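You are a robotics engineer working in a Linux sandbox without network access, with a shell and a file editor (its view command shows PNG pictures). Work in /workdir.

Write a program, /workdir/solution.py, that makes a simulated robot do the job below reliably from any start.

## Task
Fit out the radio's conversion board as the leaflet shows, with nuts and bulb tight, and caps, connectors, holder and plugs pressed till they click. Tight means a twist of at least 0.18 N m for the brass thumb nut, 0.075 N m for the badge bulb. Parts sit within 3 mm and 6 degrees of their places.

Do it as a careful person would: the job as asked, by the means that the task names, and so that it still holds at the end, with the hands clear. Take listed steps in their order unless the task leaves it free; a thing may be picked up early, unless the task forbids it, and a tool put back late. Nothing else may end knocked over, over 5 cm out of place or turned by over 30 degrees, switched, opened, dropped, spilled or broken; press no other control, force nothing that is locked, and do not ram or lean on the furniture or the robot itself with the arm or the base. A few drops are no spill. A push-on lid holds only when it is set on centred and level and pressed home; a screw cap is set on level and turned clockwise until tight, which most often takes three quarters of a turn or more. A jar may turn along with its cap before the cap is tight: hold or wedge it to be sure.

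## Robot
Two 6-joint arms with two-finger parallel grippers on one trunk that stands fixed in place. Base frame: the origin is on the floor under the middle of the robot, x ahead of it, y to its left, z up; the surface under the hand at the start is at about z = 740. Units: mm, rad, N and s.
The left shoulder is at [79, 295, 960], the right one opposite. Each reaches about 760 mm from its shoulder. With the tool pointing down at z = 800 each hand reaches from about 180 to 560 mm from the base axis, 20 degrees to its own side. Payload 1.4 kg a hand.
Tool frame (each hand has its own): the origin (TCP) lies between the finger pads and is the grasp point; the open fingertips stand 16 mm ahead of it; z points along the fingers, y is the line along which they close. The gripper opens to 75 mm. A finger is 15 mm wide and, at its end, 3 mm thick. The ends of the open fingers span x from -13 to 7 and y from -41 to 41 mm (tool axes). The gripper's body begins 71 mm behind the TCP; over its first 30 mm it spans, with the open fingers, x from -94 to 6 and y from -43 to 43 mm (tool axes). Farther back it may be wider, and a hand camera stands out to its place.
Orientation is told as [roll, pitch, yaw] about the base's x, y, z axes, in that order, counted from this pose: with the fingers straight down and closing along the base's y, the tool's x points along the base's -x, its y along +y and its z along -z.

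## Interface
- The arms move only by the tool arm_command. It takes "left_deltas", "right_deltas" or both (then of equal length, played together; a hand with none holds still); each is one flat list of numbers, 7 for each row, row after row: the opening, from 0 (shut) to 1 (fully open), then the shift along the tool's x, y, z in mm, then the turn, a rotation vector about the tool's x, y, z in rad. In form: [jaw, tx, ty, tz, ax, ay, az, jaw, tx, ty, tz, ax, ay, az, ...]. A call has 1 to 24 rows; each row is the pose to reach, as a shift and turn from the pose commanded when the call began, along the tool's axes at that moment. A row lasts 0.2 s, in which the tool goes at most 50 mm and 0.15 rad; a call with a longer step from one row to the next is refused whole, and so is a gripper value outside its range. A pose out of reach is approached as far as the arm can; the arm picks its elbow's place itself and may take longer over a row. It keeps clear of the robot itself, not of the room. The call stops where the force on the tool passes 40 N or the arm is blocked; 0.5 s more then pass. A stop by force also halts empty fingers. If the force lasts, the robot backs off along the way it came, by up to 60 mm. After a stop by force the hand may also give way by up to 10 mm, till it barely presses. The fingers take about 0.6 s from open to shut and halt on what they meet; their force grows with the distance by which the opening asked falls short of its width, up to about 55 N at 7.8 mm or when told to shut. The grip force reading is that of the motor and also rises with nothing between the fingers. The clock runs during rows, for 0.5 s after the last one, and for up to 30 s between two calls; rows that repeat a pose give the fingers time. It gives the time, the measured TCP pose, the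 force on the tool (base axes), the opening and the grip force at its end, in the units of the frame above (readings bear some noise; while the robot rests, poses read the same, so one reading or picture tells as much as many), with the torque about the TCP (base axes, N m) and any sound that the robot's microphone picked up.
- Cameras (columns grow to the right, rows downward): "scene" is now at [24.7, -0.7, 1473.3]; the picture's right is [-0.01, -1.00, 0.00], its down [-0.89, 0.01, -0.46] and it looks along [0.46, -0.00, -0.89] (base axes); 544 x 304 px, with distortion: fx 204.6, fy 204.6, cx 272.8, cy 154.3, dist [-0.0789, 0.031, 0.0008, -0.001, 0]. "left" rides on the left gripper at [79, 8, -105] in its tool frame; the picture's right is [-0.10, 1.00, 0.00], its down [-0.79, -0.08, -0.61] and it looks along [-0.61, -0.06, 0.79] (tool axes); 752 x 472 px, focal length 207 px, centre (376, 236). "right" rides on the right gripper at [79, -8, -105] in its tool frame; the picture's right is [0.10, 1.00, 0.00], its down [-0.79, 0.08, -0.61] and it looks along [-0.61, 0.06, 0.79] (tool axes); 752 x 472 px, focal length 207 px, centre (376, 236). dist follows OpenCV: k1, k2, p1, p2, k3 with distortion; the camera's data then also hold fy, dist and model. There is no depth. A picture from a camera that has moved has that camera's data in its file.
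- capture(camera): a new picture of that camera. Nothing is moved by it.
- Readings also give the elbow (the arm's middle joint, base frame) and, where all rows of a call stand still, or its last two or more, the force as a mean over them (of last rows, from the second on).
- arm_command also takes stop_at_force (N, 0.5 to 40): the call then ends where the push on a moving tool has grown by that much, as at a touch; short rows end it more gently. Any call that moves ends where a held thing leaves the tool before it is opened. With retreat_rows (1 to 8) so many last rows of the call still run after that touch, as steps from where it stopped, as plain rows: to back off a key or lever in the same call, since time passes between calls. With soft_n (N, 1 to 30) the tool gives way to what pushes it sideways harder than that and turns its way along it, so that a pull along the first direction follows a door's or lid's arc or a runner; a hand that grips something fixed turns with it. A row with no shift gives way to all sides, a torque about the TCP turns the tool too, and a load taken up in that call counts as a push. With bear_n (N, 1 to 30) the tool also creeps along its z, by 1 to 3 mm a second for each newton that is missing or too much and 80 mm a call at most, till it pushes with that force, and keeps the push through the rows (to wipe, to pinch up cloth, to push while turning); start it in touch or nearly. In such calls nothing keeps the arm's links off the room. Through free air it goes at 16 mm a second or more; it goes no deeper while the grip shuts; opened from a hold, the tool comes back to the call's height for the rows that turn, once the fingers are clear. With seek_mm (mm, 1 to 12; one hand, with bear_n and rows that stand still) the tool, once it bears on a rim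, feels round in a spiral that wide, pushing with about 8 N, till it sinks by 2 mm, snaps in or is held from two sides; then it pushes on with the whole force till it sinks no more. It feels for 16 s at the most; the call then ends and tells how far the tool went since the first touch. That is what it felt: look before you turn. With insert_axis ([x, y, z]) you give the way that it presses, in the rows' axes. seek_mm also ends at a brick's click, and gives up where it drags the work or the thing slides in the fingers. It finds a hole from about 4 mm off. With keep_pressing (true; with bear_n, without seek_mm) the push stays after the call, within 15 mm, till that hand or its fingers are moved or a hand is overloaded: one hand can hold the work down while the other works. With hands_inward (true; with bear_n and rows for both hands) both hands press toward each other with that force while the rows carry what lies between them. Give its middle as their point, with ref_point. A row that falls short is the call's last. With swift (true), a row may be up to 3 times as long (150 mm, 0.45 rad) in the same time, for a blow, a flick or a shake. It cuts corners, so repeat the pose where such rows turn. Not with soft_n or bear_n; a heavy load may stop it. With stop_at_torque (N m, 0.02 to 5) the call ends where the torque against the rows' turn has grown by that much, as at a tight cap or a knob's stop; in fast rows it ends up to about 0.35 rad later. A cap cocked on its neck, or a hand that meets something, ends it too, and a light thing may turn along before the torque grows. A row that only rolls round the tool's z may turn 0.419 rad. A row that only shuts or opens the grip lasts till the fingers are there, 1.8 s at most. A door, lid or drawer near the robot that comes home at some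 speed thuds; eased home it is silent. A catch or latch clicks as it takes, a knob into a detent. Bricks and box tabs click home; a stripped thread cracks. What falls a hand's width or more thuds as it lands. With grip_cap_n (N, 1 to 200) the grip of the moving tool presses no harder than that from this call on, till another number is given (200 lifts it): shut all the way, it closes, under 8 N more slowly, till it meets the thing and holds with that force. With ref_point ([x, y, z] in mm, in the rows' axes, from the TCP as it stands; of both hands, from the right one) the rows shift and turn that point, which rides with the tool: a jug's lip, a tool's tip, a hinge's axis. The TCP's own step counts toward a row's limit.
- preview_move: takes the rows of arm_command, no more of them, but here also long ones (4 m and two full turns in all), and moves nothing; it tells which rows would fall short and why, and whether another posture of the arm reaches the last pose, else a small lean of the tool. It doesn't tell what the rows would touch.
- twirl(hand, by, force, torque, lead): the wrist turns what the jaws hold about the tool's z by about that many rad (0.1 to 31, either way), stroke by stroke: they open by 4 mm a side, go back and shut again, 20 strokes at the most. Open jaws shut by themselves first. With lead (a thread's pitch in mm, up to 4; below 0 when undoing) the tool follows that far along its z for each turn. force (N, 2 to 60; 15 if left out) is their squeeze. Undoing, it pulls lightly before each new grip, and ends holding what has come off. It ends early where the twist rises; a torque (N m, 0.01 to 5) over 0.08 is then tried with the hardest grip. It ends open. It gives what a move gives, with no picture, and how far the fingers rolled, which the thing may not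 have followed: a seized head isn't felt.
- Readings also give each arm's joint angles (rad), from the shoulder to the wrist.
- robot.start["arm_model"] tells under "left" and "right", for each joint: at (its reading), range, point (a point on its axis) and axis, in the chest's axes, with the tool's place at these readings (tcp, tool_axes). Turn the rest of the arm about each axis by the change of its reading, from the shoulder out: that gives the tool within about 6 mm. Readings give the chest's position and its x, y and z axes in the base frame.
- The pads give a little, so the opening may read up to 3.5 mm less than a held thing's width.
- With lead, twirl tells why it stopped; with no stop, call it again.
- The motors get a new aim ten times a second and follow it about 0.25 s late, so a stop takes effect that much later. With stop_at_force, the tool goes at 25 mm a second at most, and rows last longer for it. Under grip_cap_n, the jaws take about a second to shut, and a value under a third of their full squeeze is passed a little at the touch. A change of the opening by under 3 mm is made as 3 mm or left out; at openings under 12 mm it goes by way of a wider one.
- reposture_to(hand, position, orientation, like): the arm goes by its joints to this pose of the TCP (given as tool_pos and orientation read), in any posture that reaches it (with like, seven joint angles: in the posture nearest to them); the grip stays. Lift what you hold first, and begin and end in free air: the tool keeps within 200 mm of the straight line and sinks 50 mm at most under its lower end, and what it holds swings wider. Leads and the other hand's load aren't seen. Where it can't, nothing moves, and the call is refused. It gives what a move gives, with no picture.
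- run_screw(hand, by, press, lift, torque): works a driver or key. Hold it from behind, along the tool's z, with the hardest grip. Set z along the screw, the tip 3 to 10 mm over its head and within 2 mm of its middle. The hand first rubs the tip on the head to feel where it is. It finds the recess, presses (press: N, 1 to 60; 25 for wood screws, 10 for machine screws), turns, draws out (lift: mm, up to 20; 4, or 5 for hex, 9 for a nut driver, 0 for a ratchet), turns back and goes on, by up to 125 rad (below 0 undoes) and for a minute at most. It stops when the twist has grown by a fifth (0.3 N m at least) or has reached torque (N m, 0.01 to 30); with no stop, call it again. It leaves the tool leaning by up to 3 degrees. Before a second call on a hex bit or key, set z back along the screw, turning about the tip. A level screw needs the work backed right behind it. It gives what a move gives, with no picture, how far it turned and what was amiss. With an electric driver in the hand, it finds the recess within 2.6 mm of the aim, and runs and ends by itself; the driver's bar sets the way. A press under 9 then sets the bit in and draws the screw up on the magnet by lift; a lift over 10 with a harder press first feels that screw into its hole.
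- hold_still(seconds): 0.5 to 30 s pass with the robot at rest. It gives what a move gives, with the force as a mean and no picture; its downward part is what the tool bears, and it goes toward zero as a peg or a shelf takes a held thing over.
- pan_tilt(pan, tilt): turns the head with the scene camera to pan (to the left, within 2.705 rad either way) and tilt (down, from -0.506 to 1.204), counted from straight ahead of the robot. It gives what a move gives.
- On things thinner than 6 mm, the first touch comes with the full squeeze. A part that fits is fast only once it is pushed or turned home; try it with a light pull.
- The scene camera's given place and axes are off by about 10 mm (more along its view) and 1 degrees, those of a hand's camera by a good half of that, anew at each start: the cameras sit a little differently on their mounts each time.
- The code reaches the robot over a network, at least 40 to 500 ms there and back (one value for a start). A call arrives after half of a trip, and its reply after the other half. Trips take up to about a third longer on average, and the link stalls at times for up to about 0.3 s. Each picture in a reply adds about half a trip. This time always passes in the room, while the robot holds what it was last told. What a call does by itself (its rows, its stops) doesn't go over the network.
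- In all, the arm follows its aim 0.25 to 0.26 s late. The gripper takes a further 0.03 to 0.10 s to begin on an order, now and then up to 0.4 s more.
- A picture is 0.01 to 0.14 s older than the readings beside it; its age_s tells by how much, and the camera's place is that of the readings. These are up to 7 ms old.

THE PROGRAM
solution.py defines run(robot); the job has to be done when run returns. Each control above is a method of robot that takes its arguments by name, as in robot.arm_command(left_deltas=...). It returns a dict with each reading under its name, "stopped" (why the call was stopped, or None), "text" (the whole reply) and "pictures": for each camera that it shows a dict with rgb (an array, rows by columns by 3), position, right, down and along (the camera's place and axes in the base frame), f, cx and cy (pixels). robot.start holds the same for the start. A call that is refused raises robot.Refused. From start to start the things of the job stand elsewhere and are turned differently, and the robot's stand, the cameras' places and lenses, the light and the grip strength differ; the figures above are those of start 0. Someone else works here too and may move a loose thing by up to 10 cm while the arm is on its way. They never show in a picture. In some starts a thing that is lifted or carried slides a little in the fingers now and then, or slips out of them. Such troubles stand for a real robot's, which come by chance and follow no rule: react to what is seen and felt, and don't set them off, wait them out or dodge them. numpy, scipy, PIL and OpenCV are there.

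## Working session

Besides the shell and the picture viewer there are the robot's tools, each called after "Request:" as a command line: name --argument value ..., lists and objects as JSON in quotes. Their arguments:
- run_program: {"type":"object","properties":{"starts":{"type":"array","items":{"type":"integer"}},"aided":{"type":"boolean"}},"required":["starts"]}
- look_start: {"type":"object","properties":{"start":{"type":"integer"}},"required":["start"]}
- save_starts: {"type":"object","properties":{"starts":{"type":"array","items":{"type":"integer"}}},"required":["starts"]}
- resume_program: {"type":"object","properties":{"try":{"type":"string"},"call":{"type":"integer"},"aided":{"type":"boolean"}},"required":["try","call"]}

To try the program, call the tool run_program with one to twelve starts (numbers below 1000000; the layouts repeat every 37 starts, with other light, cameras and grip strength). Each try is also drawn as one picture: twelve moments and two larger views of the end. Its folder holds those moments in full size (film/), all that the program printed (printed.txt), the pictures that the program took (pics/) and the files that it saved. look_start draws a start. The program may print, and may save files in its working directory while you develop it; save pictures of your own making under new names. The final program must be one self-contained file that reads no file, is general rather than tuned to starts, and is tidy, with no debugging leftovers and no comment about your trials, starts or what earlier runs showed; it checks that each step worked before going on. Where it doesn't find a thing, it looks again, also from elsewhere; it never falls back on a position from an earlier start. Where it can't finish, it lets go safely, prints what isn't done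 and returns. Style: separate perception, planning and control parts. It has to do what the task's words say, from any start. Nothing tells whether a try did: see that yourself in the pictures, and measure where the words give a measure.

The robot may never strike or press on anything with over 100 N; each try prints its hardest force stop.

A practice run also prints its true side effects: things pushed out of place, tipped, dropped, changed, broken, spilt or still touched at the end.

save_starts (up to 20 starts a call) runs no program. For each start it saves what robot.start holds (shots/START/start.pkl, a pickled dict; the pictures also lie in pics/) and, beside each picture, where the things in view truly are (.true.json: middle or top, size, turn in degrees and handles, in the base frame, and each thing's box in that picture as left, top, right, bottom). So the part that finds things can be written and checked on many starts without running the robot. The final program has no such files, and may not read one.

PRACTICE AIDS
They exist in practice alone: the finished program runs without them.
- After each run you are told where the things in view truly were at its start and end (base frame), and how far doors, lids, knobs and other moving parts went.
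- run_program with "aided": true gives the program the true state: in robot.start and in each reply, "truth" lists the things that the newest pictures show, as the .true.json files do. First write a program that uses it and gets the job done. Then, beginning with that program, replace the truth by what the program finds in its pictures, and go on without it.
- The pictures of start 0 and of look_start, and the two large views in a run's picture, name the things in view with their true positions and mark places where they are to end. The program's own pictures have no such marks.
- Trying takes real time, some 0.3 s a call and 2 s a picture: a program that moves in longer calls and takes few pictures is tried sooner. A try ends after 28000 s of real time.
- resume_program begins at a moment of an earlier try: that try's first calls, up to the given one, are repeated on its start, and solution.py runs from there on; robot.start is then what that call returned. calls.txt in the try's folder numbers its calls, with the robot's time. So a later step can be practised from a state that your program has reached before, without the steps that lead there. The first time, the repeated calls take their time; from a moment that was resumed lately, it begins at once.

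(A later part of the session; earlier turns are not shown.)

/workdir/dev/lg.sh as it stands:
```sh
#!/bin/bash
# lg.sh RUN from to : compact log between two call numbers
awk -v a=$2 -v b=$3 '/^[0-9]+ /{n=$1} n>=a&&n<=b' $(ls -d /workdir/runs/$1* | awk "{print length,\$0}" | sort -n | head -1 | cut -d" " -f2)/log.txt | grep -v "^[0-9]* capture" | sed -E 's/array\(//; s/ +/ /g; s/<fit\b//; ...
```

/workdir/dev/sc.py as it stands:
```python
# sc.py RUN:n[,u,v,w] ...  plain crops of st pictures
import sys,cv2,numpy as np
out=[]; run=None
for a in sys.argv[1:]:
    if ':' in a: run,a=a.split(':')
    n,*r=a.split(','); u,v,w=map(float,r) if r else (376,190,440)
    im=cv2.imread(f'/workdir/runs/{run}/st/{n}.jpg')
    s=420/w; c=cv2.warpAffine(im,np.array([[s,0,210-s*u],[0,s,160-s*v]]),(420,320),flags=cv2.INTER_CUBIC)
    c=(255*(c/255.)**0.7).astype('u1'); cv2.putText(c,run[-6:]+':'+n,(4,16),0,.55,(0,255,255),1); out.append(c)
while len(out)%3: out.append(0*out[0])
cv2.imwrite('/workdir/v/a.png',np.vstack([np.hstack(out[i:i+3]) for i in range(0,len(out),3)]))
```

View /workdir/runs/051_start107/film.png

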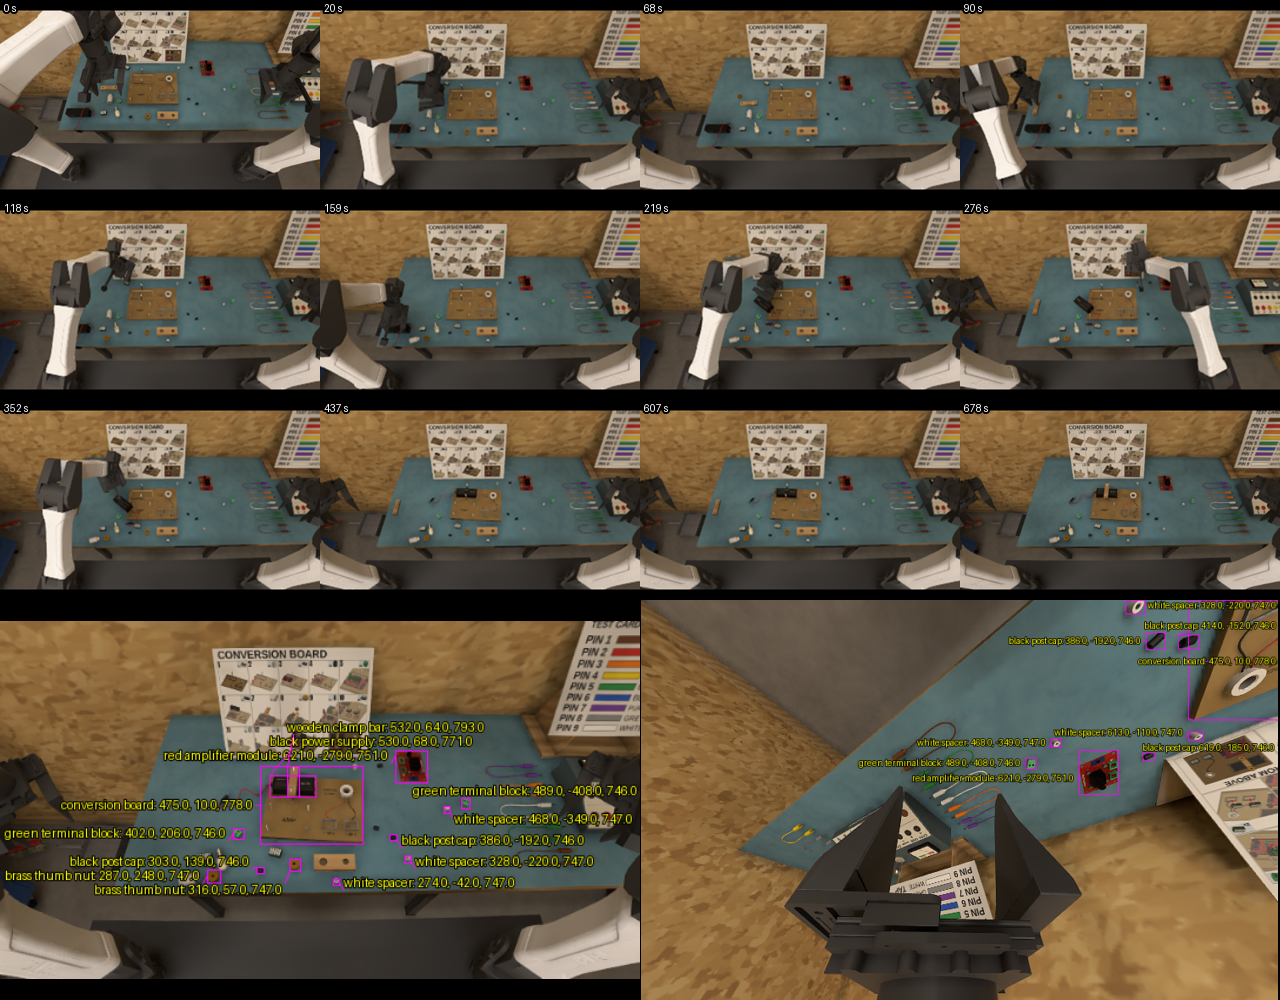

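```bash
cd /workdir; dev/lg.sh 051_start107 95 245 130 | grep -v -E "^ *(fit|at) " | head -190
```

```text
CHECKPOINT 95
STEP clear_lane bulb
STEP fit 11 power supply
96 153s l travel<_look_at<observe 7 [328.9 339. 823.6] F [-1. 0.4 0.9]  gap 75.0 0.0
 LEG power supply [325. 393. 761.] left yaw 90 tilt 20 -> yaw 60 tilt 20 [536. 301. 761.] width 32.1
98 159s l travel<pick<carry 14 [295. 370.9 830.2] F [0.2 -1. -0.4]  gap 46.1 0.0
99 162s l travel<pick<carry 13 [329. 406.4 817.3] F [-0.9 -1.1 2.4]  gap 46.1 0.1
101 163s l glide<pick<carry 3 [327.8 406.4 800.5] F [0.1 -0.6 2.3]  gap 46.1 0.0
102 165s l glide<pick<carry 3 [328.8 404.6 785.2] F [-1.7 0.7 2.2]  gap 46.1 0.0
104 166s l close<pick<carry 2 [329.2 404.8 785.4] F [-0.35 0.53 0.56]  gap 31.7 55.0
105 167s l glide<rise<pick 3 [326.9 403.6 808.1] F [1. 0.6 -5. ]  gap 31.7 54.8
107 170s l travel<lay<carry 8 [526.6 312.1 807.6] F [-6. 1.2 -0.8]  gap 31.7 54.8
109 171s l glide<lay<carry 3 [532. 311.8 790.6] F [-2.2 0.3 -0.8]  gap 31.7 55.2
110 172s l glide<lay<carry 3 [531.9 310.7 787.4] F [-0.5 -0.6 -0.8]  gap 31.7 55.0
111 173s l open<let_go<lay 1 [533.8 310.9 788.2] F [-3.99 0.66 0.21]  gap 40.6 0.0
112 174s l glide<withdraw<let_go 4 [532.6 306.1 817.1] F [0.8 0. -2. ]  gap 40.6 0.1
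114 176s l travel<_look_at<observe 4 [516.6 320.8 830.6] F [-4.6 0.2 -0.4]  gap 74.6 0.0
116 179s l travel<_look_at<observe 5 [478.3 382. 787.5] F [1. -0.7 0.7]  gap 74.6 0.1
 LEG plug [475. 310. 746.] left yaw -35 tilt 20 askew 37.95 lean 0.00 axis [0. -0.99 0.16]
118 185s l travel<pick<draw_out_cord 20 [476.2 310.6 786.8] F [-0.1 0.4 2.6]  gap 37.6 0.0
120 186s l glide<pick<draw_out_cord 2 [476.9 308.5 772.1] F [-0.6 -0.7 2.9]  gap 37.6 0.1
121 187s l glide<pick<draw_out_cord 3 [477.6 310.3 757.4] F [3.2 0.8 4.8]  gap 37.6 0.0
123 189s l close<pick<draw_out_cord 2 [477.2 309.2 757.3] F [-0.71 -0.18 5.08]  gap 10.2 54.9
124 190s l glide<rise<pick 3 [475.6 307.9 779.3] F [-0.4 1.1 -2.1]  gap 10.2 55.1
126 192s l glide<rise<draw_out_cord 5 [475.5 309.5 827.7] F [-2.4 0. -2.1]  gap 10.2 54.7
127 195s l travel<draw_out_cord<right 12 [374.4 41.9 839.9] F [-4. 3.2 -0.8]  gap 10.1 54.9
128 197s l travel<lay<draw_out_cord 5 [357.6 146.8 778.7] F [-0.9 0.8 2.5]  gap 10.1 55.1
130 198s l glide<lay<draw_out_cord 4 [355.2 150.4 759.2] F [2.1 -1.6 -0.6]  gap 10.1 54.7
131 200s l glide<lay<draw_out_cord 3 [354.1 148.6 757. ] F [-2.3 1.4 2.7]  gap 10.1 54.7
132 201s l open<let_go<lay 1 [355.8 148.2 757.7] F [0.56 0.18 0.25]  gap 31.0 0.0
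133 203s l glide<withdraw<let_go 7 [362.1 175.6 838. ] F [0.6 -0.8 -2.6]  gap 31.0 0.1
135 205s l travel<_look_at<observe 7 [513.8 246.8 837.9] F [-3.3 0.9 0.6]  gap 74.6 0.1
137 208s l travel<_look_at<observe 3 [514.5 252. 797.4] F [0.5 0.8 2. ]  gap 74.6 0.2
139 214s l travel<_look_at<observe 4 [457.9 250.1 796.2] F [1.4 0.4 0.1]  gap 74.6 0.0
141 216s l travel<_look_at<observe 5 [554.7 323.7 796. ] F [-5.7 1.4 1.1]  gap 74.6 0.0
143 219s l travel<_look_at<observe 5 [548. 190.9 803. ] F [1.5 -0.9 -0.2]  gap 74.6 0.1
145 222s l travel<_look_at<observe 5 [546.2 264.5 794.2] F [1.2 0.3 2. ]  gap 74.6 0.1
147 225s l travel<_look_at<observe 6 [390.4 258.6 862. ] F [4.2 -1.7 -1.4]  gap 74.6 0.1
 REVIEW cap [518. 202. 746.]
149 230s l travel<_look_at<observe 16 [597.4 199.2 788.7] F [0.8 -0.5 1.4]  gap 74.6 0.1
151 234s l travel<_look_at<observe 15 [433.8 380.2 860.1] F [3.6 -1.1 -0.6]  gap 74.6 0.1
153 240s l travel<_look_at<observe 16 [485.3 362.9 830. ] F [-6. -1.7 0.1]  gap 74.6 0.0
154 243s l travel<_look_at<observe 16 [612. 429.2 846.8] F [-8.6 -4.3 0. ]  gap 74.6 0.1
156 247s l travel<_look_at<observe 12 [371.8 176. 863.2] F [3.8 -0.3 -0.3]  gap 74.6 0.2
158 250s l travel<_look_at<observe 6 [474.8 80.1 865.2] F [-4.2 1.2 0.6]  gap 74.6 0.1
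160 254s l travel<_look_at<observe 7 [457.7 272.3 794.3] F [-1.5 1. -1.4]  gap 74.6 0.1
 TROUBLE the power supply does not lie as it seemed
162 257s l open<recover<do 1 [458.5 272.6 794.8] F [-1.26 -0.32 -0.86]  gap 74.6 0.1
163 258s l glide<recover<do 2 [458.7 273.1 802.1] F [-0.4 -0.7 -2.3]  gap 74.6 0.1
164 260s l travel<_look_at<observe 5 [504.7 193.3 910.2] F [5. -0.3 -0.6]  gap 74.6 0.0
166 262s l travel<_look_at<observe 10 [486.5 212.5 803.8] F [-6.6 0.2 1.1]  gap 74.6 0.1
168 266s l travel<_look_at<observe 5 [431.3 213.4 797.9] F [6.9 2.8 8.7]  gap 74.4 0.1
 REVIEW spacer [609. -107. 747.]
170 272s l park<travel<_look_at 11 [289.2 480.4 1000.1] F [3.5 2. 1.9]  gap 74.6 0.0
171 276s r travel<_look_at<observe 17 [659.7 -103.5 824.1] F [-4.7 -0.9 0.9]  gap 75.0 0.1
 REVIEW spacer [323. -218. 747.]
173 280s r travel<_look_at<observe 9 [395.4 -179.8 786.6] F [-2.8 0.1 2. ]  gap 75.0 0.0
 REVIEW cap [410. -150. 746.]
175 284s r travel<_look_at<observe 11 [476.9 -186.3 785.6] F [1.4 0.3 1.4]  gap 75.0 0.0
 REVIEW cap [382. -190. 746.]
177 287s r travel<_look_at<observe 5 [439.5 -243.8 786. ] F [-1.5 0.4 2.1]  gap 75.0 0.1
179 291s r park<travel<_look_at 11 [285.2 -482.9 995.4] F [1.3 -1. -1.4]  gap 75.0 0.1
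180 296s l travel<_look_at<observe 22 [452.3 138. 845.1] F [-5.6 3.5 -0.3]  gap 74.6 0.0
 CORD False
 LEG power supply [460. 181. 756.] left yaw 52 tilt 20 -> yaw -90 tilt 20 final lean 0.00 width 43
182 302s l travel<pick<fetch 13 [442.6 184.2 835. ] F [-0.7 -0.4 -0.3]  gap 56.6 0.1
183 306s l travel<pick<fetch 12 [482.4 201.3 795.4] F [0.7 -0.8 1.6]  gap 56.6 0.0
 TROUBLE the power supply is not where it was
185 308s l open<recover<do 1 [483.1 201.8 796.1] F [-3.05 0.38 0.71]  gap 63.7 0.1
186 309s l glide<recover<do 3 [483.3 202.2 803.3] F [-0.1 -0.3 -2.1]  gap 63.7 0.0
187 312s l travel<_look_at<observe 11 [500.6 197.2 907.8] F [-0.3 0. -3.2]  gap 74.6 0.1
 REVIEW cap [309. 142. 746.]
189 315s l travel<_look_at<observe 11 [354.1 197.6 785.5] F [-0.1 0.9 2. ]  gap 74.6 0.0
 REVIEW cap [268. -41. 746.]
191 321s l travel<_look_at<observe 12 [339.1 26.2 829.3] F [-3.4 3. 0.2]  gap 74.6 0.0
192 324s l travel<_look_at<observe 11 [290.4 -123.4 789.1] F [0.1 -0.2 1.4]  gap 74.6 0.0
194 328s l travel<_look_at<observe 12 [482.4 110.4 831.7] F [-1.2 -0.3 1.5]  gap 74.6 0.0
196 332s l travel<_look_at<observe 8 [369.6 110.5 801.7] F [-0.9 1.7 1.8]  gap 74.6 0.0
198 335s l travel<_look_at<observe 6 [470.3 203.3 812.5] F [2.6 -0.2 0.6]  gap 74.6 0.0
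200 339s l travel<_look_at<observe 8 [463.1 46. 805. ] F [-3.1 1.7 1.1]  gap 74.6 0.1
202 342s l travel<_look_at<observe 6 [347.6 98.6 871.4] F [2.3 -0.6 0.5]  gap 74.6 0.1
204 346s l travel<_look_at<observe 5 [388. 206.8 857.9] F [2.7 -2. 0.2]  gap 74.6 0.0
 REVIEW spacer [487. 202. 746.]
206 352s l travel<_look_at<observe 20 [556.6 236.2 782.6] F [-5.8 1. 1.8]  gap 74.6 0.1
208 356s l travel<_look_at<observe 13 [476.2 131.7 852.4] F [4.8 -0.5 -0.2]  gap 74.6 0.1
210 362s l travel<_look_at<observe 19 [503.7 166.6 866.1] F [-6.8 4. -0.4]  gap 74.6 0.1
 CORD False
 LEG power supply [467. 186. 756.] left yaw 51 tilt 0 -> yaw -90 tilt 0 final lean 0.17 width 43
212 368s l travel<pick<fetch 13 [484.7 198.5 797.8] F [-0.1 -0.3 1.4]  gap 56.6 0.0
214 370s l glide<pick<fetch 3 [484.7 201.9 783.1] F [2.1 -0.9 1. ]  gap 56.6 0.1
215 371s l glide<pick<fetch 3 [483.6 202.1 767.8] F [0.3 -0.4 1.9]  gap 56.6 0.0
217 373s l close<pick<fetch 2 [484.1 202. 767.5] F [1.3 -0.65 3.14]  gap 42.9 55.0
218 374s l glide<rise<pick 3 [483.9 203.1 787.6] F [0.4 -0.2 -3.5]  gap 42.9 55.0
 LEAD IN
220 378s l travel<come_over 15 [490. 206.6 843. ] F [2.3 -0.6 -0.3]  gap 42.9 54.7
221 382s l travel<come_over 15 [523.6 208.2 841.9] F [0.6 0.3 -2.4]  gap 42.9 55.0
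222 385s l travel<come_over 15 [568.2 186.1 819.3] F [-0.1 0.7 -0.5]  gap 42.9 54.6
223 387s l travel<come_over 7 [525.7 68.6 854.2] F [3.4 -1.1 -1.2]  gap 42.9 54.9
225 389s l glide<come_over 5 [529.9 69.8 807.5] F [1.7 -1.5 0. ]  gap 42.9 54.0
 seen [1.3 2.6 21.5 10.1 -0.1 -0.4] slid [-0.5 0.7 -0. ] sd [0.3 1.3] 
227 391s l glide 3 [528.8 69.9 799.4] F [0. 0.1 -0.2]  gap 42.9 54.4
 seen [0.6 1.7 13.6 10.1 -0.1 -0.4] slid [-0.5 0.7 -0. ] sd [0.3 1.3] 
229 393s l settle 4 [526.7 70.9 795.3] F [6.8 -4.4 -3.3]  gap 42.9 54.2
230 394s l settle 4 [528.3 69.5 799.2] F [2.1 -0.5 -0.5]  gap 42.9 54.2
231 396s l settle 4 [528.6 70.5 796.8] F [2. -0.5 -0.7]  gap 42.9 54.4
232 397s l glide 4 [528.6 69.3 787.9] F [-5.5 3.1 -0.5]  gap 42.9 54.9
 seen [0.4 1.8 2.3 10.1 -0.1 0. ] slid [-0.5 0.7 -0. ] sd [0.3 1.3] 
234 399s l open<let_go 1 [528.6 68.9 788.1] F [-0.28 0.29 0.11]  gap 50.9 0.3
235 401s l glide<withdraw<let_go 4 [526.6 68.6 819.3] F [-1.4 1.6 -1.3]  gap 50.9 0.0
237 404s l travel<_look_at<observe 11 [446. 6.4 844.6] F [-2.7 2.3 0.9]  gap 74.9 0.1
239 408s l travel<_look_at<observe 13 [525.8 104.5 868.2] F [-1.5 0.9 -1.4]  gap 74.9 0.0
 TROUBLE the power supply is not in its place
241 409s l open<recover<do 1 [525.8 104.5 868.3] F [-1.81 0.63 -0.95]  gap 74.9 0.1
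242 410s l glide<recover<do 1 [526. 103.6 869. ] F [-4.5 1.7 -1.2]  gap 74.9 0.0
243 413s l travel<_look_at<observe 13 [487.8 168. 880.5] F [5.5 -1.5 -1.6]  gap 74.9 0.1
244 416s l travel<_look_at<observe 12 [491. 234.8 894.2] F [-4.6 0.1 -0.7]  gap 74.9 0.1
```

```bash
cd /workdir/dev; python sc.py 051_start107:129 134 136 138 146 161 165 184 211 236 238 240; dev/lg.sh 2>/dev/null; cd ..; dev/lg.sh 051_start107 235 241 130
```

```text
235 401s l glide<withdraw<let_go 4 [526.6 68.6 819.3] F [-1.4 1.6 -1.3]  gap 50.9 0.0
 fit board 656 0.62 2 [0.4 -1. 0.9 0. 0.3 -0.3]
 fit power supply 330 0.63 12 [0.1 2.3 2.2 2.4 0.9 -0.5]
 fit power supply 330 0.63 12 [0.1 2.3 2.2 2.4 0.9 -0.5]
237 404s l travel<_look_at<observe 11 [446. 6.4 844.6] F [-2.7 2.3 0.9]  gap 74.9 0.1
 fit board 944 0.77 1 [0.4 0.3 -0.3 0.1 -0.1 0. ]
 fit power supply 256 0.50 16 [1.4 -2.6 1. 2.3 1.6 -0.5]
 fit power supply 256 0.50 16 [1.4 -2.6 1. 2.3 1.6 -0.5]
239 408s l travel<_look_at<observe 13 [525.8 104.5 868.2] F [-1.5 0.9 -1.4]  gap 74.9 0.0
 fit board 896 0.67 1 [-0.6 -1. 0.4 -0.1 -0. -0.2]
 fit power supply 305 0.52 10 [2.3 0.5 0.1 1.6 1. -1.1]
 fit power supply 305 0.52 10 [2.3 0.5 0.1 1.6 1. -1.1]
 TROUBLE the power supply is not in its place
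241 409s l open<recover<do 1 [525.8 104.5 868.3] F [-1.81 0.63 -0.95]  gap 74.9 0.1
```

View /workdir/v/a.png

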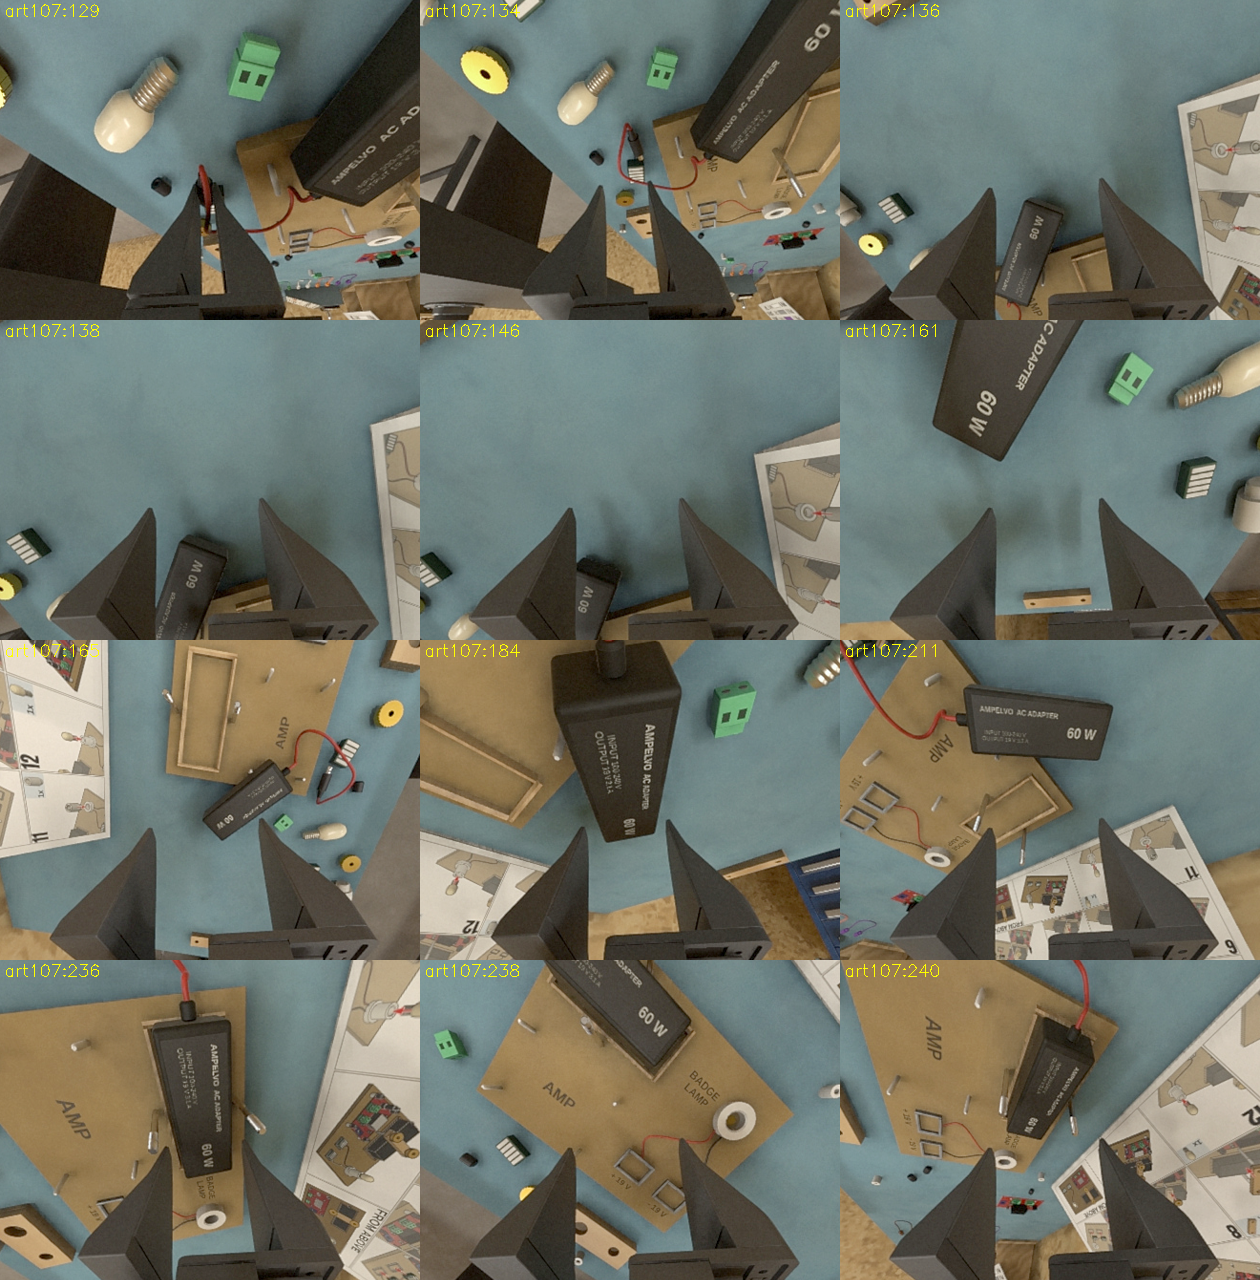

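```bash
cd /workdir; grep -n "CORD_LENGTH\|CORD_ROOT" src/b_models.py; for s in 33 70; do dev/lg.sh 051_start$s 86 200 130 | grep -E "LEG|draw_out|LABEL|REVIEW|TROUBLE|CORD" | grep -v "glide<pick\|close<pick"; echo; done
```

```text
263:CORD_ROOT, CORD_LENGTH = np.array([-65.0, 0.0, 17.0]), 230.0    # from the power supply to the plug
 REVIEW cap [244. 380. 746.]
 LEG power supply [329. 391. 761.] left yaw -90 tilt -20 -> yaw -105 tilt -20 [617. 366. 761.] width 32.1
 LEG plug [559. 357. 746.] left yaw 120 tilt -10 askew 37.95 lean -0.00 axis [0. 1. 0.1]
110 176s l travel<pick<draw_out_cord 18 [496.8 315.8 830.4] F [7. 1.2 -0.1]  gap 37.8 0.1
111 180s l travel<pick<draw_out_cord 17 [558.4 357.6 786.4] F [-5. -1.7 1.8]  gap 37.8 0.1
119 187s l glide<rise<draw_out_cord 5 [557.6 357.4 825.1] F [0.3 -0.6 -1.9]  gap 10.3 55.2
120 189s l travel<draw_out_cord<right 9 [516.4 74.7 840.3] F [-0.3 0.7 0.3]  gap 10.3 54.8
121 192s l travel<lay<draw_out_cord 8 [451.9 199.5 777.3] F [-3.7 0.5 1.4]  gap 10.3 54.8
123 193s l glide<lay<draw_out_cord 3 [452.1 196.6 762.7] F [0.3 -0.3 1.5]  gap 10.3 54.8
124 194s l glide<lay<draw_out_cord 3 [451.7 196.1 758.1] F [0.6 0.7 1.2]  gap 10.3 55.2
 LABEL True [-0.78 0.63 0. ] 8540 [np.float64(0.195) np.float64(0.165) np.float64(0.143)]
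 LEG power supply [562. 231. 761.] left yaw 51 tilt 20 -> yaw -54 tilt 20 [589. 363. 752.] width 32.1
 REVIEW cap [617. -188. 746.]
 REVIEW cap [410. -153. 746.]
 REVIEW cap [382. -193. 746.]
 REVIEW cap [571. 444. 746.]
 LABEL True [-0. 0.01 1. ] 10968 [np.float64(0.149) np.float64(0.138) np.float64(0.117)]
 CORD True
 LEG plug [568. 438. 746.] left yaw 125 tilt -10 askew 37.95 lean -0.00 axis [0. -1. 0.]
 CORD False
 LEG power supply [581. 364. 756.] left yaw 125 tilt -15 -> yaw 90 tilt -15 final lean 0.00 width 43

 LEG power supply [326. 391. 761.] left yaw 90 tilt 20 -> yaw 60 tilt 20 [526. 291. 761.] width 32.1
 LEG plug [472. 298. 746.] left yaw 110 tilt -10 askew 37.95 lean -0.00 axis [0. 0.97 0.26]
115 212s l travel<pick<draw_out_cord 9 [474.5 300.3 785.6] F [-0.6 0.5 2.3]  gap 37.5 0.0
120 218s l settle<pick<draw_out_cord 3 [474.4 299.2 756.9] F [-4. -0.6 9.3]  gap 37.5 0.0
121 219s l settle<pick<draw_out_cord 4 [474.4 299.2 757.6] F [-1.5 0.7 6.4]  gap 37.5 0.2
122 221s l settle<pick<draw_out_cord 4 [474.6 299.8 757. ] F [-5.3 -0.1 7.7]  gap 37.5 0.1
123 223s l settle<pick<draw_out_cord 4 [474.6 299.4 757.9] F [-1.7 -0.2 3.8]  gap 37.5 0.0
127 228s l glide<rise<draw_out_cord 5 [476.2 302.5 823.4] F [0.1 -0.2 -3. ]  gap 10.6 55.1
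128 231s l travel<draw_out_cord<right 9 [385.8 19.7 835. ] F [2.6 -1.1 -0.3]  gap 10.6 54.9
129 233s l travel<lay<draw_out_cord 6 [350.3 158.2 777.2] F [1. -0.1 2.2]  gap 10.6 54.7
131 235s l glide<lay<draw_out_cord 3 [350.8 158.1 760.5] F [-1.9 -0.5 1.4]  gap 10.6 54.9
132 236s l glide<lay<draw_out_cord 3 [351.3 158.3 757.9] F [-0.3 -0.8 1.5]  gap 10.6 54.8
 LABEL True [-0.83 0.56 -0.01] 10567 [np.float64(0.162) np.float64(0.151) np.float64(0.127)]
 LEG power supply [493. 244. 761.] left yaw 56 tilt 20 -> yaw 26 tilt 20 [454. 309. 752.] width 32.1
 REVIEW cap [615. -188. 746.]
 REVIEW cap [409. -153. 746.]
 REVIEW cap [381. -193. 746.]
 REVIEW cap [315. 496. 746.]
 LABEL True [0. -0. 1.] 14559 [np.float64(0.144) np.float64(0.134) np.float64(0.113)]
 CORD False
 LEG power supply [446. 305. 756.] left yaw 16 tilt 20 -> yaw -90 tilt 20 final lean 0.00 width 43
 CORD False
 CORD False
 LEG clamp bar [451. 436. 746.] left yaw 2 tilt 15 -> yaw -0 tilt 15 final lean -0.00 width 22
```

```bash
cd /workdir; cat src/e_scene.py
```

```text
class Scene:
    """Everything that is known about the bench, kept up to date from the hand cameras."""
    CELL = 5.0
    CELLS = np.stack(np.meshgrid(np.arange(130, 850, CELL), np.arange(-720, 720, CELL), indexing="ij"), -1)

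    def __init__(self, start):
        self.belief = Belief()
        self.arms = {name: Arm(self.belief, name, start) for name in ("left", "right")}
        self.board, self.leaflet = Thing(self.belief, BOARD), Thing(self.belief, LEAFLET)
        self.parts, self.board_missed = [], False
        self.mat = np.zeros(self.CELLS.shape[:2], bool)

    @property
    def things(self):
        return [t for t in (self.board, self.leaflet, *self.parts) if t.known]

    @property
    def wall(self):
        """The x of the wall behind the leaflet."""
        return self.leaflet.pose[0, 3] + LEAFLET.high[0] + 10

    def last_seen(self, kind):
        """The pose in which the only thing of its kind was last seen; at worst the board's."""
        return max([self.board] + [t for t in self.parts if t.kind is kind],
                   key=lambda t: (t.kind is kind, t.known)).pose

    @property
    def cord_root(self):
        """Where the cord leaves the power supply, and the direction in which it does."""
        supply = self.last_seen(SUPPLY)
        return apply(supply, CORD_ROOT), -supply[:3, 0]

    def loose(self, kind):
        return [t for t in self.parts if t.kind is kind and t.loose]

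    def tally(self, kind):
        return sum(t.kind is kind for t in self.things)

    def missing(self):
        return [kind for kind in LOOSE_KINDS if self.tally(kind) < kind.count]

    def surplus(self):
        """Loose things of a kind of which too many are known, the least well seen first."""
        for thing in sorted(self.parts, key=lambda t: -t.grain):
            if thing.loose and self.tally(thing.kind) > thing.kind.count:
                yield thing

    def spare(self, kind):
        """A thing of that kind that stands for nothing yet."""
        thing = next((t for t in self.parts if t.kind is kind and not t.known), None)
        if thing is None:
            thing = Thing(self.belief, kind)
            self.parts.append(thing)
        return thing

    def overview(self, picture):
        """Places board and leaflet roughly from the head camera; tells whether both were seen."""
        view = View(picture, camera_pose(picture))
        (board_score, board), (leaflet_score, leaflet) = find_board(view), find_leaflet(view)
        self.board_missed = not (board_score > 0.5 and leaflet_score > 0.35)
        if not self.board_missed:
            self.board.put(self._as_before(board), [15, 15, 0.05, 1e-4, 1e-4, 2.5 * DEG])
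            self.leaflet.put(leaflet, [7, 12, 0.05, 1e-4, 1e-4, 2 * DEG], self.board)
            self.leaflet.hand_to(None)
        return not self.board_missed

    def _as_before(self, M):
        """Of the two ways round of the board's outline, the one in which the board was known."""
        turned = self.board.known and M[:3, 0] @ self.board.pose[:3, 0] < 0
        return M @ pose(rot("z", np.pi * turned))

    def view_from(self, arm, picture):
        view = View(picture, arm.pose @ arm.mount)
        view.arm = arm
        return view

    def bodies_around(self, view, but=()):
        """The grippers and all things in the picture, bar some."""
        bodies = [b for arm in self.arms.values() if arm not in but
                  for b in gripper_bodies(arm.pose, arm.gap)]
        return bodies + [t.body for t in self.things if t not in but and self.in_view(view, t)]

    @staticmethod
    def in_view(view, thing):
        middle = thing.middle
        return view.shows(view.project(middle), -thing.kind.radius / view.pixel_size(middle))

    def footprint(self, kind, M, margin):
        """The cells of the mat under a thing at M and within a margin round it."""
        local = apply(inv(M), np.dstack([self.CELLS, np.full(self.mat.shape, apply(M, kind.middle)[2])]))
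        return np.maximum(kind.low - local, local - kind.high).max(-1) < margin

    def on_board(self, points):
        return (abs(apply(inv(self.board.pose), points)) < BOARD.high)[..., :2].all(-1)

    def off_lane(self, points):
        """How far points on the mat are from where the cord will lie."""
        return CORD_LANE.distance(apply(inv(self.board.pose), points[..., :2] @ np.eye(2, 3) + (TABLE + 30) * UP))

    def floor_under(self, point):
        return TABLE + BOARD_TOP * self.on_board(point)

    # ---- following what is known

    def measure(self, view, thing, slack=np.zeros(6), axes=np.eye(3), reach=16):
        """Fits a thing that may have moved by `slack` to the picture. Gives the fit and a
        function that adopts it, or None where too little of the thing shows."""
        if not self.in_view(view, thing):
            return None, None
        middle, noise, both = thing.middle, picture_noise(view, thing), np.kron(np.eye(2), axes)
        A = adjoint(pose(p=-middle)) @ (thing.jacobian() - view.arm.jacobian(camera=True))
        spread = self.belief.spread(A) + noise + both @ np.diag(np.square(slack)) @ both.T
        family = [thing] + [t for t in self.things if t.rides_on(thing)]
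        others = self.bodies_around(view, family + [view.arm] * (thing.kind is OPEN_FINGERS))
        doubt = search_reach(view, middle, thing.kind.radius, spread)
        move = rough_move(view, thing.pose, spread) if thing is self.board and doubt > 1.5 * reach else np.zeros(6)
        reach = min(doubt, reach)
        fit = fit_model(view, [t.body for t in family], others, middle, spread, reach, move, 0.8)
        if fit and fit.share < 0.72 and reach < 10 and thing.kind in (BOARD, AMP) and not thing.held:
            wide = fit_model(view, [t.body for t in family], others, middle, 9 * spread, 10, move, 0.8)
            fit = wide if wide and wide.share > fit.share + 0.03 else fit

        def adopt():
            thing.loosen(slack, axes)
            self.belief.update(A, fit.H, fit.g, noise)
            view.camera = view.arm.pose @ view.arm.mount
            return True

        return (fit, adopt) if fit and fit.count >= min(0.5 * thing.kind.radius + 6, 100) else (None, None)

    def track(self, view, thing, slack=0.0, share=0.5, surprise=50, level=True, **search):
        """True if the thing is about where it was believed, False if not, None if unseen."""
        slacks = np.repeat([slack, min(slack / thing.kind.radius, 15 * DEG)], 3)
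        fit, adopt = self.measure(view, thing, slacks * ((1, 1, 0, 0, 0, 1) if level else 1), **search)
        return fit and bool(fit.share > share and fit.surprise < surprise) and adopt()

    def track_propped(self, view, thing):
        """Follows a part that may rest on something, tilted."""
        return self.track(view, thing, 2 + thing.kind.radius / 20, 0.62, 10, level=False)

    def track_board(self, view):
        """Follows the board, and searches the whole picture where it is not found."""
        found = self.track(view, self.board, 0.15, 0.45, 20)
        if found is not None:
            found = bool(found or self.track(view, self.board, 2.5, 0.48) or self.track(view, self.board, 40, 0.6)
                         or self.track(view, self.board, 0.15, 0.3, 6))
            self.board_missed = not found
        return found

    def track_around(self, view, but):
        """Gets the camera's bearings from the board and the other things near by."""
        self.track_board(view)
        for thing in self.parts:
            if thing.loose and thing is not but and view.pixel_size(thing.middle) < 0.06 * thing.kind.radius + 0.4:
                self.track(view, thing, 0.3, 0.6, 16)

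    def track_held(self, view, thing):
        """Follows a part in the fingers, which may be as it was, have slid down or have turned too."""
        closing = view.arm.pose[:3, 1]
        level = unit(np.cross(closing, UP))
        axes, best, adopt, points = np.c_[level, closing, np.cross(level, closing)], 0.45, None, 0
        noise = 1 / thing.kind.radius   # of a share, as small parts have few edge points
        for aside, down, turn, handicap in ((0, 0, 0, 0), (0.6, 5, 0.7, 0.04 + noise), (1.5, 6, 6, 0.08 + 2.4 * noise)):
            fit, then = self.measure(view, thing, [aside, 0, down, 0, turn * DEG, 0], axes)
            if fit and fit.count > 0.7 * points:
                merit = fit.share - handicap - 0.1 * np.log(max(fit.surprise / 6, 1))
                points = max(points, fit.count)
                if merit > best:
                    best, adopt = merit, then
            if best > 0.68:
                break
        return adopt and adopt()

    def track_fingers(self, view):
        """The wide open fingers tell how the camera sits on its gripper."""
        fingers = self.spare(OPEN_FINGERS)
        fingers.put(view.arm.pose, np.full(6, 1e-4), view.arm)
        found = self.track(view, fingers, share=0.55)
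        fingers.known = False
        return found

    # ---- finding what is not

    def survey(self, view, grain=1.9):
        """Follows, forgets and finds the loose things that show in pixels finer than `grain`."""
        self.track_board(view)
        self.track(view, self.leaflet, share=0.4)
        doubted = []
        for thing in sorted(self.parts, key=lambda t: -t.kind.radius):
            if thing.loose and view.pixel_size(thing.middle) < grain:
                tracked, pixel = self.track(view, thing, 0.5), view.pixel_size(thing.middle)
                colours = self._colours_at(view, thing)
                if colours is not None and (not tracked or pixel < 0.8 * thing.grain):
                    doubted.append((thing, tracked or colours > 0.4 and pixel > 0.9 * thing.grain))
        for thing, _ in doubted:
            thing.known = False
        strange = unlike_mat(view.log)
        found = self._search(view, strange, grain)
        for thing, plausible in doubted:
            twin = next((f for f in found if overlap(f[:2], (thing.kind, thing.pose))), None)
            if twin is None:
                thing.known = bool(plausible)
            elif twin[0] is thing.kind and (view.pixel_size(thing.middle) < 1.1 * thing.grain or not plausible):
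                self._settle(view, thing, twin[1])
                found = [f for f in found if f is not twin]
            elif plausible and view.pixel_size(thing.middle) > thing.grain:
                thing.known = True
                found = [f for f in found if f is not twin]
        for kind, M in found:
            self._settle(view, self.spare(kind), M)
        self._chart_mat(view, strange)

    def _settle(self, view, thing, M):
        thing.put(M, at_rest(thing.kind, M, 20, 20 * DEG))
        thing.grain, thing.inspected = view.pixel_size(thing.middle), False
        thing.known = bool(self.track(view, thing, reach=5) or self.track_propped(view, thing))

    def shows_at(self, view, thing):
        """Whether both edges and colours tell that the thing is where it is supposed to be."""
        return (self._colours_at(view, thing) or 0) > 0.6 and self.track(view, thing, share=0.55)

    def cord_by(self, view, thing):
        """Whether the cord lies on a part, or where the fingers would catch it with the part."""
        areas = [block((0, 0), size, 0, thing.kind.high[2], CORD) for size in thing.kind.cord_free]
        zone = silhouette(view, [(areas, thing.pose)], 0)
        zone &= ~silhouette(view, [t.body for t in self.things if t.kind in (AMP, LEAFLET)], 4)
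        return (mismatch(view.log[zone], CORD) < 0.4).sum() * view.pixel_size(thing.middle) ** 2 > 25

    @staticmethod
    def label_shows(view, supply):
        """Whether there is print on the face of the supply that should bear its label."""
        strokes = cv2.morphologyEx(view.log[..., 1], cv2.MORPH_TOPHAT, np.ones((9, 9), "u1"))
        face = silhouette(view, [([LABEL], supply.pose)], 0)
        return (strokes[face] > 0.35).sum() > 0.05 * face.sum()

    def _colours_at(self, view, thing):
        """The share of the thing's place that shows its colours; None unless in plain sight."""
        own = silhouette(view, [thing.body], 0)
        sight = norm(thing.middle - view.eye)
        nearer = [b for b in self.bodies_around(view, [thing, self.board, self.leaflet])
                  if norm(b[1][:3, 3] - view.eye) < sight + 20]
        seen = own & ~silhouette(view, nearer, 2) & ~blind_spot(view)
        if seen.sum() < max(0.75 * own.sum(), 25) or not view.shows(view.project(thing.middle), 15):
            return None
        return np.mean(np.min([mismatch(view.log[seen], c) for c in thing.kind.palette], axis=0) < 0.8)

    def _search(self, view, strange, grain):
        """Kinds and poses that explain the patches of colour which no known thing covers."""
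        found, wanted = [], self.missing()
        at_large = [k for k in LOOSE_KINDS if self.tally(k) - len(self.loose(k)) < k.count]
        known = [(t.kind, t.pose) for t in self.parts if t.loose]
        bodies = self.bodies_around(view)
        slab = silhouette(view, [(BOARD.solids[:1], self.board.pose)], 2)
        fittings = [(BOARD.solids[1:], M) if solids is BOARD.solids else (solids, M) for solids, M in bodies]
        hidden = silhouette(view, fittings, 2) | blind_spot(view)
        strange = np.where(slab, np.minimum(strange, mismatch(view.log, MDF)), strange)
        for palette in dict.fromkeys(kind.palette for kind in at_large):
            unlike = np.min([mismatch(view.log, colour) for colour in palette], axis=0)
            for tolerance in (0.9, 0.25):
                for blob in blobs((unlike < tolerance) & (unlike < strange) & ~hidden):
                    spot = view.on_level(blob.mean(0), TABLE + 10)
                    floor = self.floor_under(view.on_level(blob.mean(0), TABLE + BOARD_TOP + 6))
                    kinds = [k for k in at_large if k.palette == palette and (floor == TABLE or k in wanted)]
                    plain = view.pixel_size(spot) < grain and self._on_bench(spot) and view.shows(blob, 2).all()
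                    match = plain and recognise(view, kinds, blob, hidden, floor, bodies)
                    twins = [k for k in kinds if k in wanted and k.count > 1]   # two may touch each other
                    if plain and not match and view.pixel_size(spot) < 1:
                        match = recognise(view, twins, half_of(blob), hidden, floor, bodies)
                    if match and not any(overlap(match, other) for other in found + known):
                        found.append(match)
                        bodies.append((match[0].solids, match[1]))
                        hidden = hidden | silhouette(view, bodies[-1:], 2)
        return found

    def _on_bench(self, spot):
        x, y = spot[:2] - self.board.pose[:2, 3]
        return x > -290 and -545 < y < 480 and spot[0] < self.wall - 20 and stretch_to(spot) < 745

    def _chart_mat(self, view, strange):
        points = np.dstack([self.CELLS, np.full(self.mat.shape, TABLE)])
        uv = view.project(points)
        seen = view.shows(uv) & (norm(points - view.eye, axis=-1) < 2 * (view.eye[2] - TABLE))
        u, v = uv[seen].astype(int).T
        bare = cv2.dilate(strange, np.ones((3, 3), "u1"))[v, u] < 0.95
        hidden = silhouette(view, self.bodies_around(view), 4) | blind_spot(view)
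        self.mat[seen] = np.where(hidden[v, u], self.mat[seen], bare)


def recognise(view, kinds, blob, hidden, floor, others):
    """Tries the ways in which the kinds could make this blob; gives the best kind and pose."""
    tried, matches = [], []

    def attempt(kind, M, share):
        if any(k is kind and angle_between(kind, M, N) < 35 * DEG for k, N in tried):
            return
        tried.append((kind, M))
        middle, slack = apply(M, kind.middle), 2.5 + 0.06 * kind.radius
        spread = np.diag(np.square(np.maximum(at_rest(kind, M, slack, 12 * DEG), (0, 0, 1, DEG, DEG, 0))))
        fit = fit_model(view, [(kind.solids, M)], others, middle, spread,
                        min(search_reach(view, middle, kind.radius, spread), 12))
        if fit and fit.count >= 14 and fit.share > share:
            M = twist(fit.move, middle) @ M
            if not (kind is PLUG and lacks_cord(view, M, hidden)):
                matches.append((kind, M, fit.share))

    def best():
        points = np.vstack([apply(M, kind.corners) for kind, M, _ in matches])
        return min(matches, key=lambda m: np.log(shading_error(view, (m[0].solids, m[1]), others, points)) - 0.8 * m[2])

    guesses = [(score, kind, M) for kind in kinds for score, M in guess_poses(view, kind, blob, hidden, floor)
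               if not (on_pin(kind, M) and CAP in kinds)]   # end on, the two are too much alike
    guesses.sort(key=lambda guess: -guess[0])
    for score, kind, M in guesses:
        if score > max(0.45, guesses[0][0] - 0.17) and len(tried) < 8:
            attempt(kind, M, 0.48)
    if not matches:
        return None
    kind, M, _ = favourite = best()
    tried, matches = [(kind, M)], [favourite]
    outline = np.vstack([solid.corners for solid in kind.solids if solid.sharp])
    pivot = apply(M, (outline.min(0) + outline.max(0)) / 2)
    for turn in (np.pi, np.pi / 2, -np.pi / 2)[:3 if kind.radius < 16 else 1]:
        attempt(kind, twist(np.r_[0, 0, 0, turn * UP], pivot) @ M, 0.36)
    M = best()[1]
    rest = settled(kind, M, floor)
    seen, middle = apply(M, kind.middle), apply(rest, kind.middle)
    return kind, shifted(rest, view.on_level(view.project(seen), middle[2]) - middle)


def lacks_cord(view, M, hidden):
    """Whether it is plain to see that no cord leaves a plug at M."""
    tail = block((0, 0), (22, 22), 39, 56, CORD)
    zone, middle = silhouette(view, [([tail], M)], 0), apply(M, tail.middle)
    plain = view.pixel_size(middle) < 1.4 and view.shows(view.project(middle), 10) and hidden[zone].mean() < 0.3
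    return plain and (view.log[zone] @ (1, -1, 0) > 0.25).sum() < 8


def overlap(a, b):
    """Whether two things, each a kind and a pose, lie in the same place."""
    def inside(kind, M, other, N):
        point = apply(inv(N) @ M, kind.middle)
        return ((point > other.low - 3) & (point < other.high + 3)).all()
    return inside(*a, *b) or inside(*b, *a)


def angle_between(kind, M, N):
    """The least turn that makes a thing at M look as it would at N."""
    R = M[:3, :3].T @ N[:3, :3]
    if not kind.turns:
        return np.arccos(np.clip(R[2, 2], -1, 1))
    same = rot("z", np.arange(kind.turns) * 2 * np.pi / kind.turns)
    return Rotation.from_matrix(R @ same).magnitude().min()


def on_pin(kind, M):
    return kind is PLUG and M[2, 2] > 0.15


def at_rest(kind, M, shift, turn):
    """The spread of a thing's pose that rests at about M; a plug on its pin may lean more or less."""
    rise, lean = (2.0, 9 * DEG) if on_pin(kind, M) else (0.2, 0.6 * DEG)
    return np.array([shift, shift, rise, lean, lean, turn])


def settled(kind, M, floor=TABLE):
    """The resting pose next to M."""
    up = M[2, :3]
    rest = max((*kind.rests, UPRIGHT, UPSIDE_DOWN), key=lambda R: R[2, 2] * up[2] + norm(R[2, :2]) * norm(up[:2]))
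    if not kind.turns and abs(rest[2, 2]) < 0.7:
        R = rot("z", np.arctan2(M[1, 2], M[0, 2])) @ rest
    else:
        k = abs(up).argmax()
        R = Rotation.align_vectors(UP, M[:3, k] * np.sign(up[k]))[0].as_matrix() @ M[:3, :3]
    return kind.resting(R, apply(M, kind.middle)[:2], floor)
```

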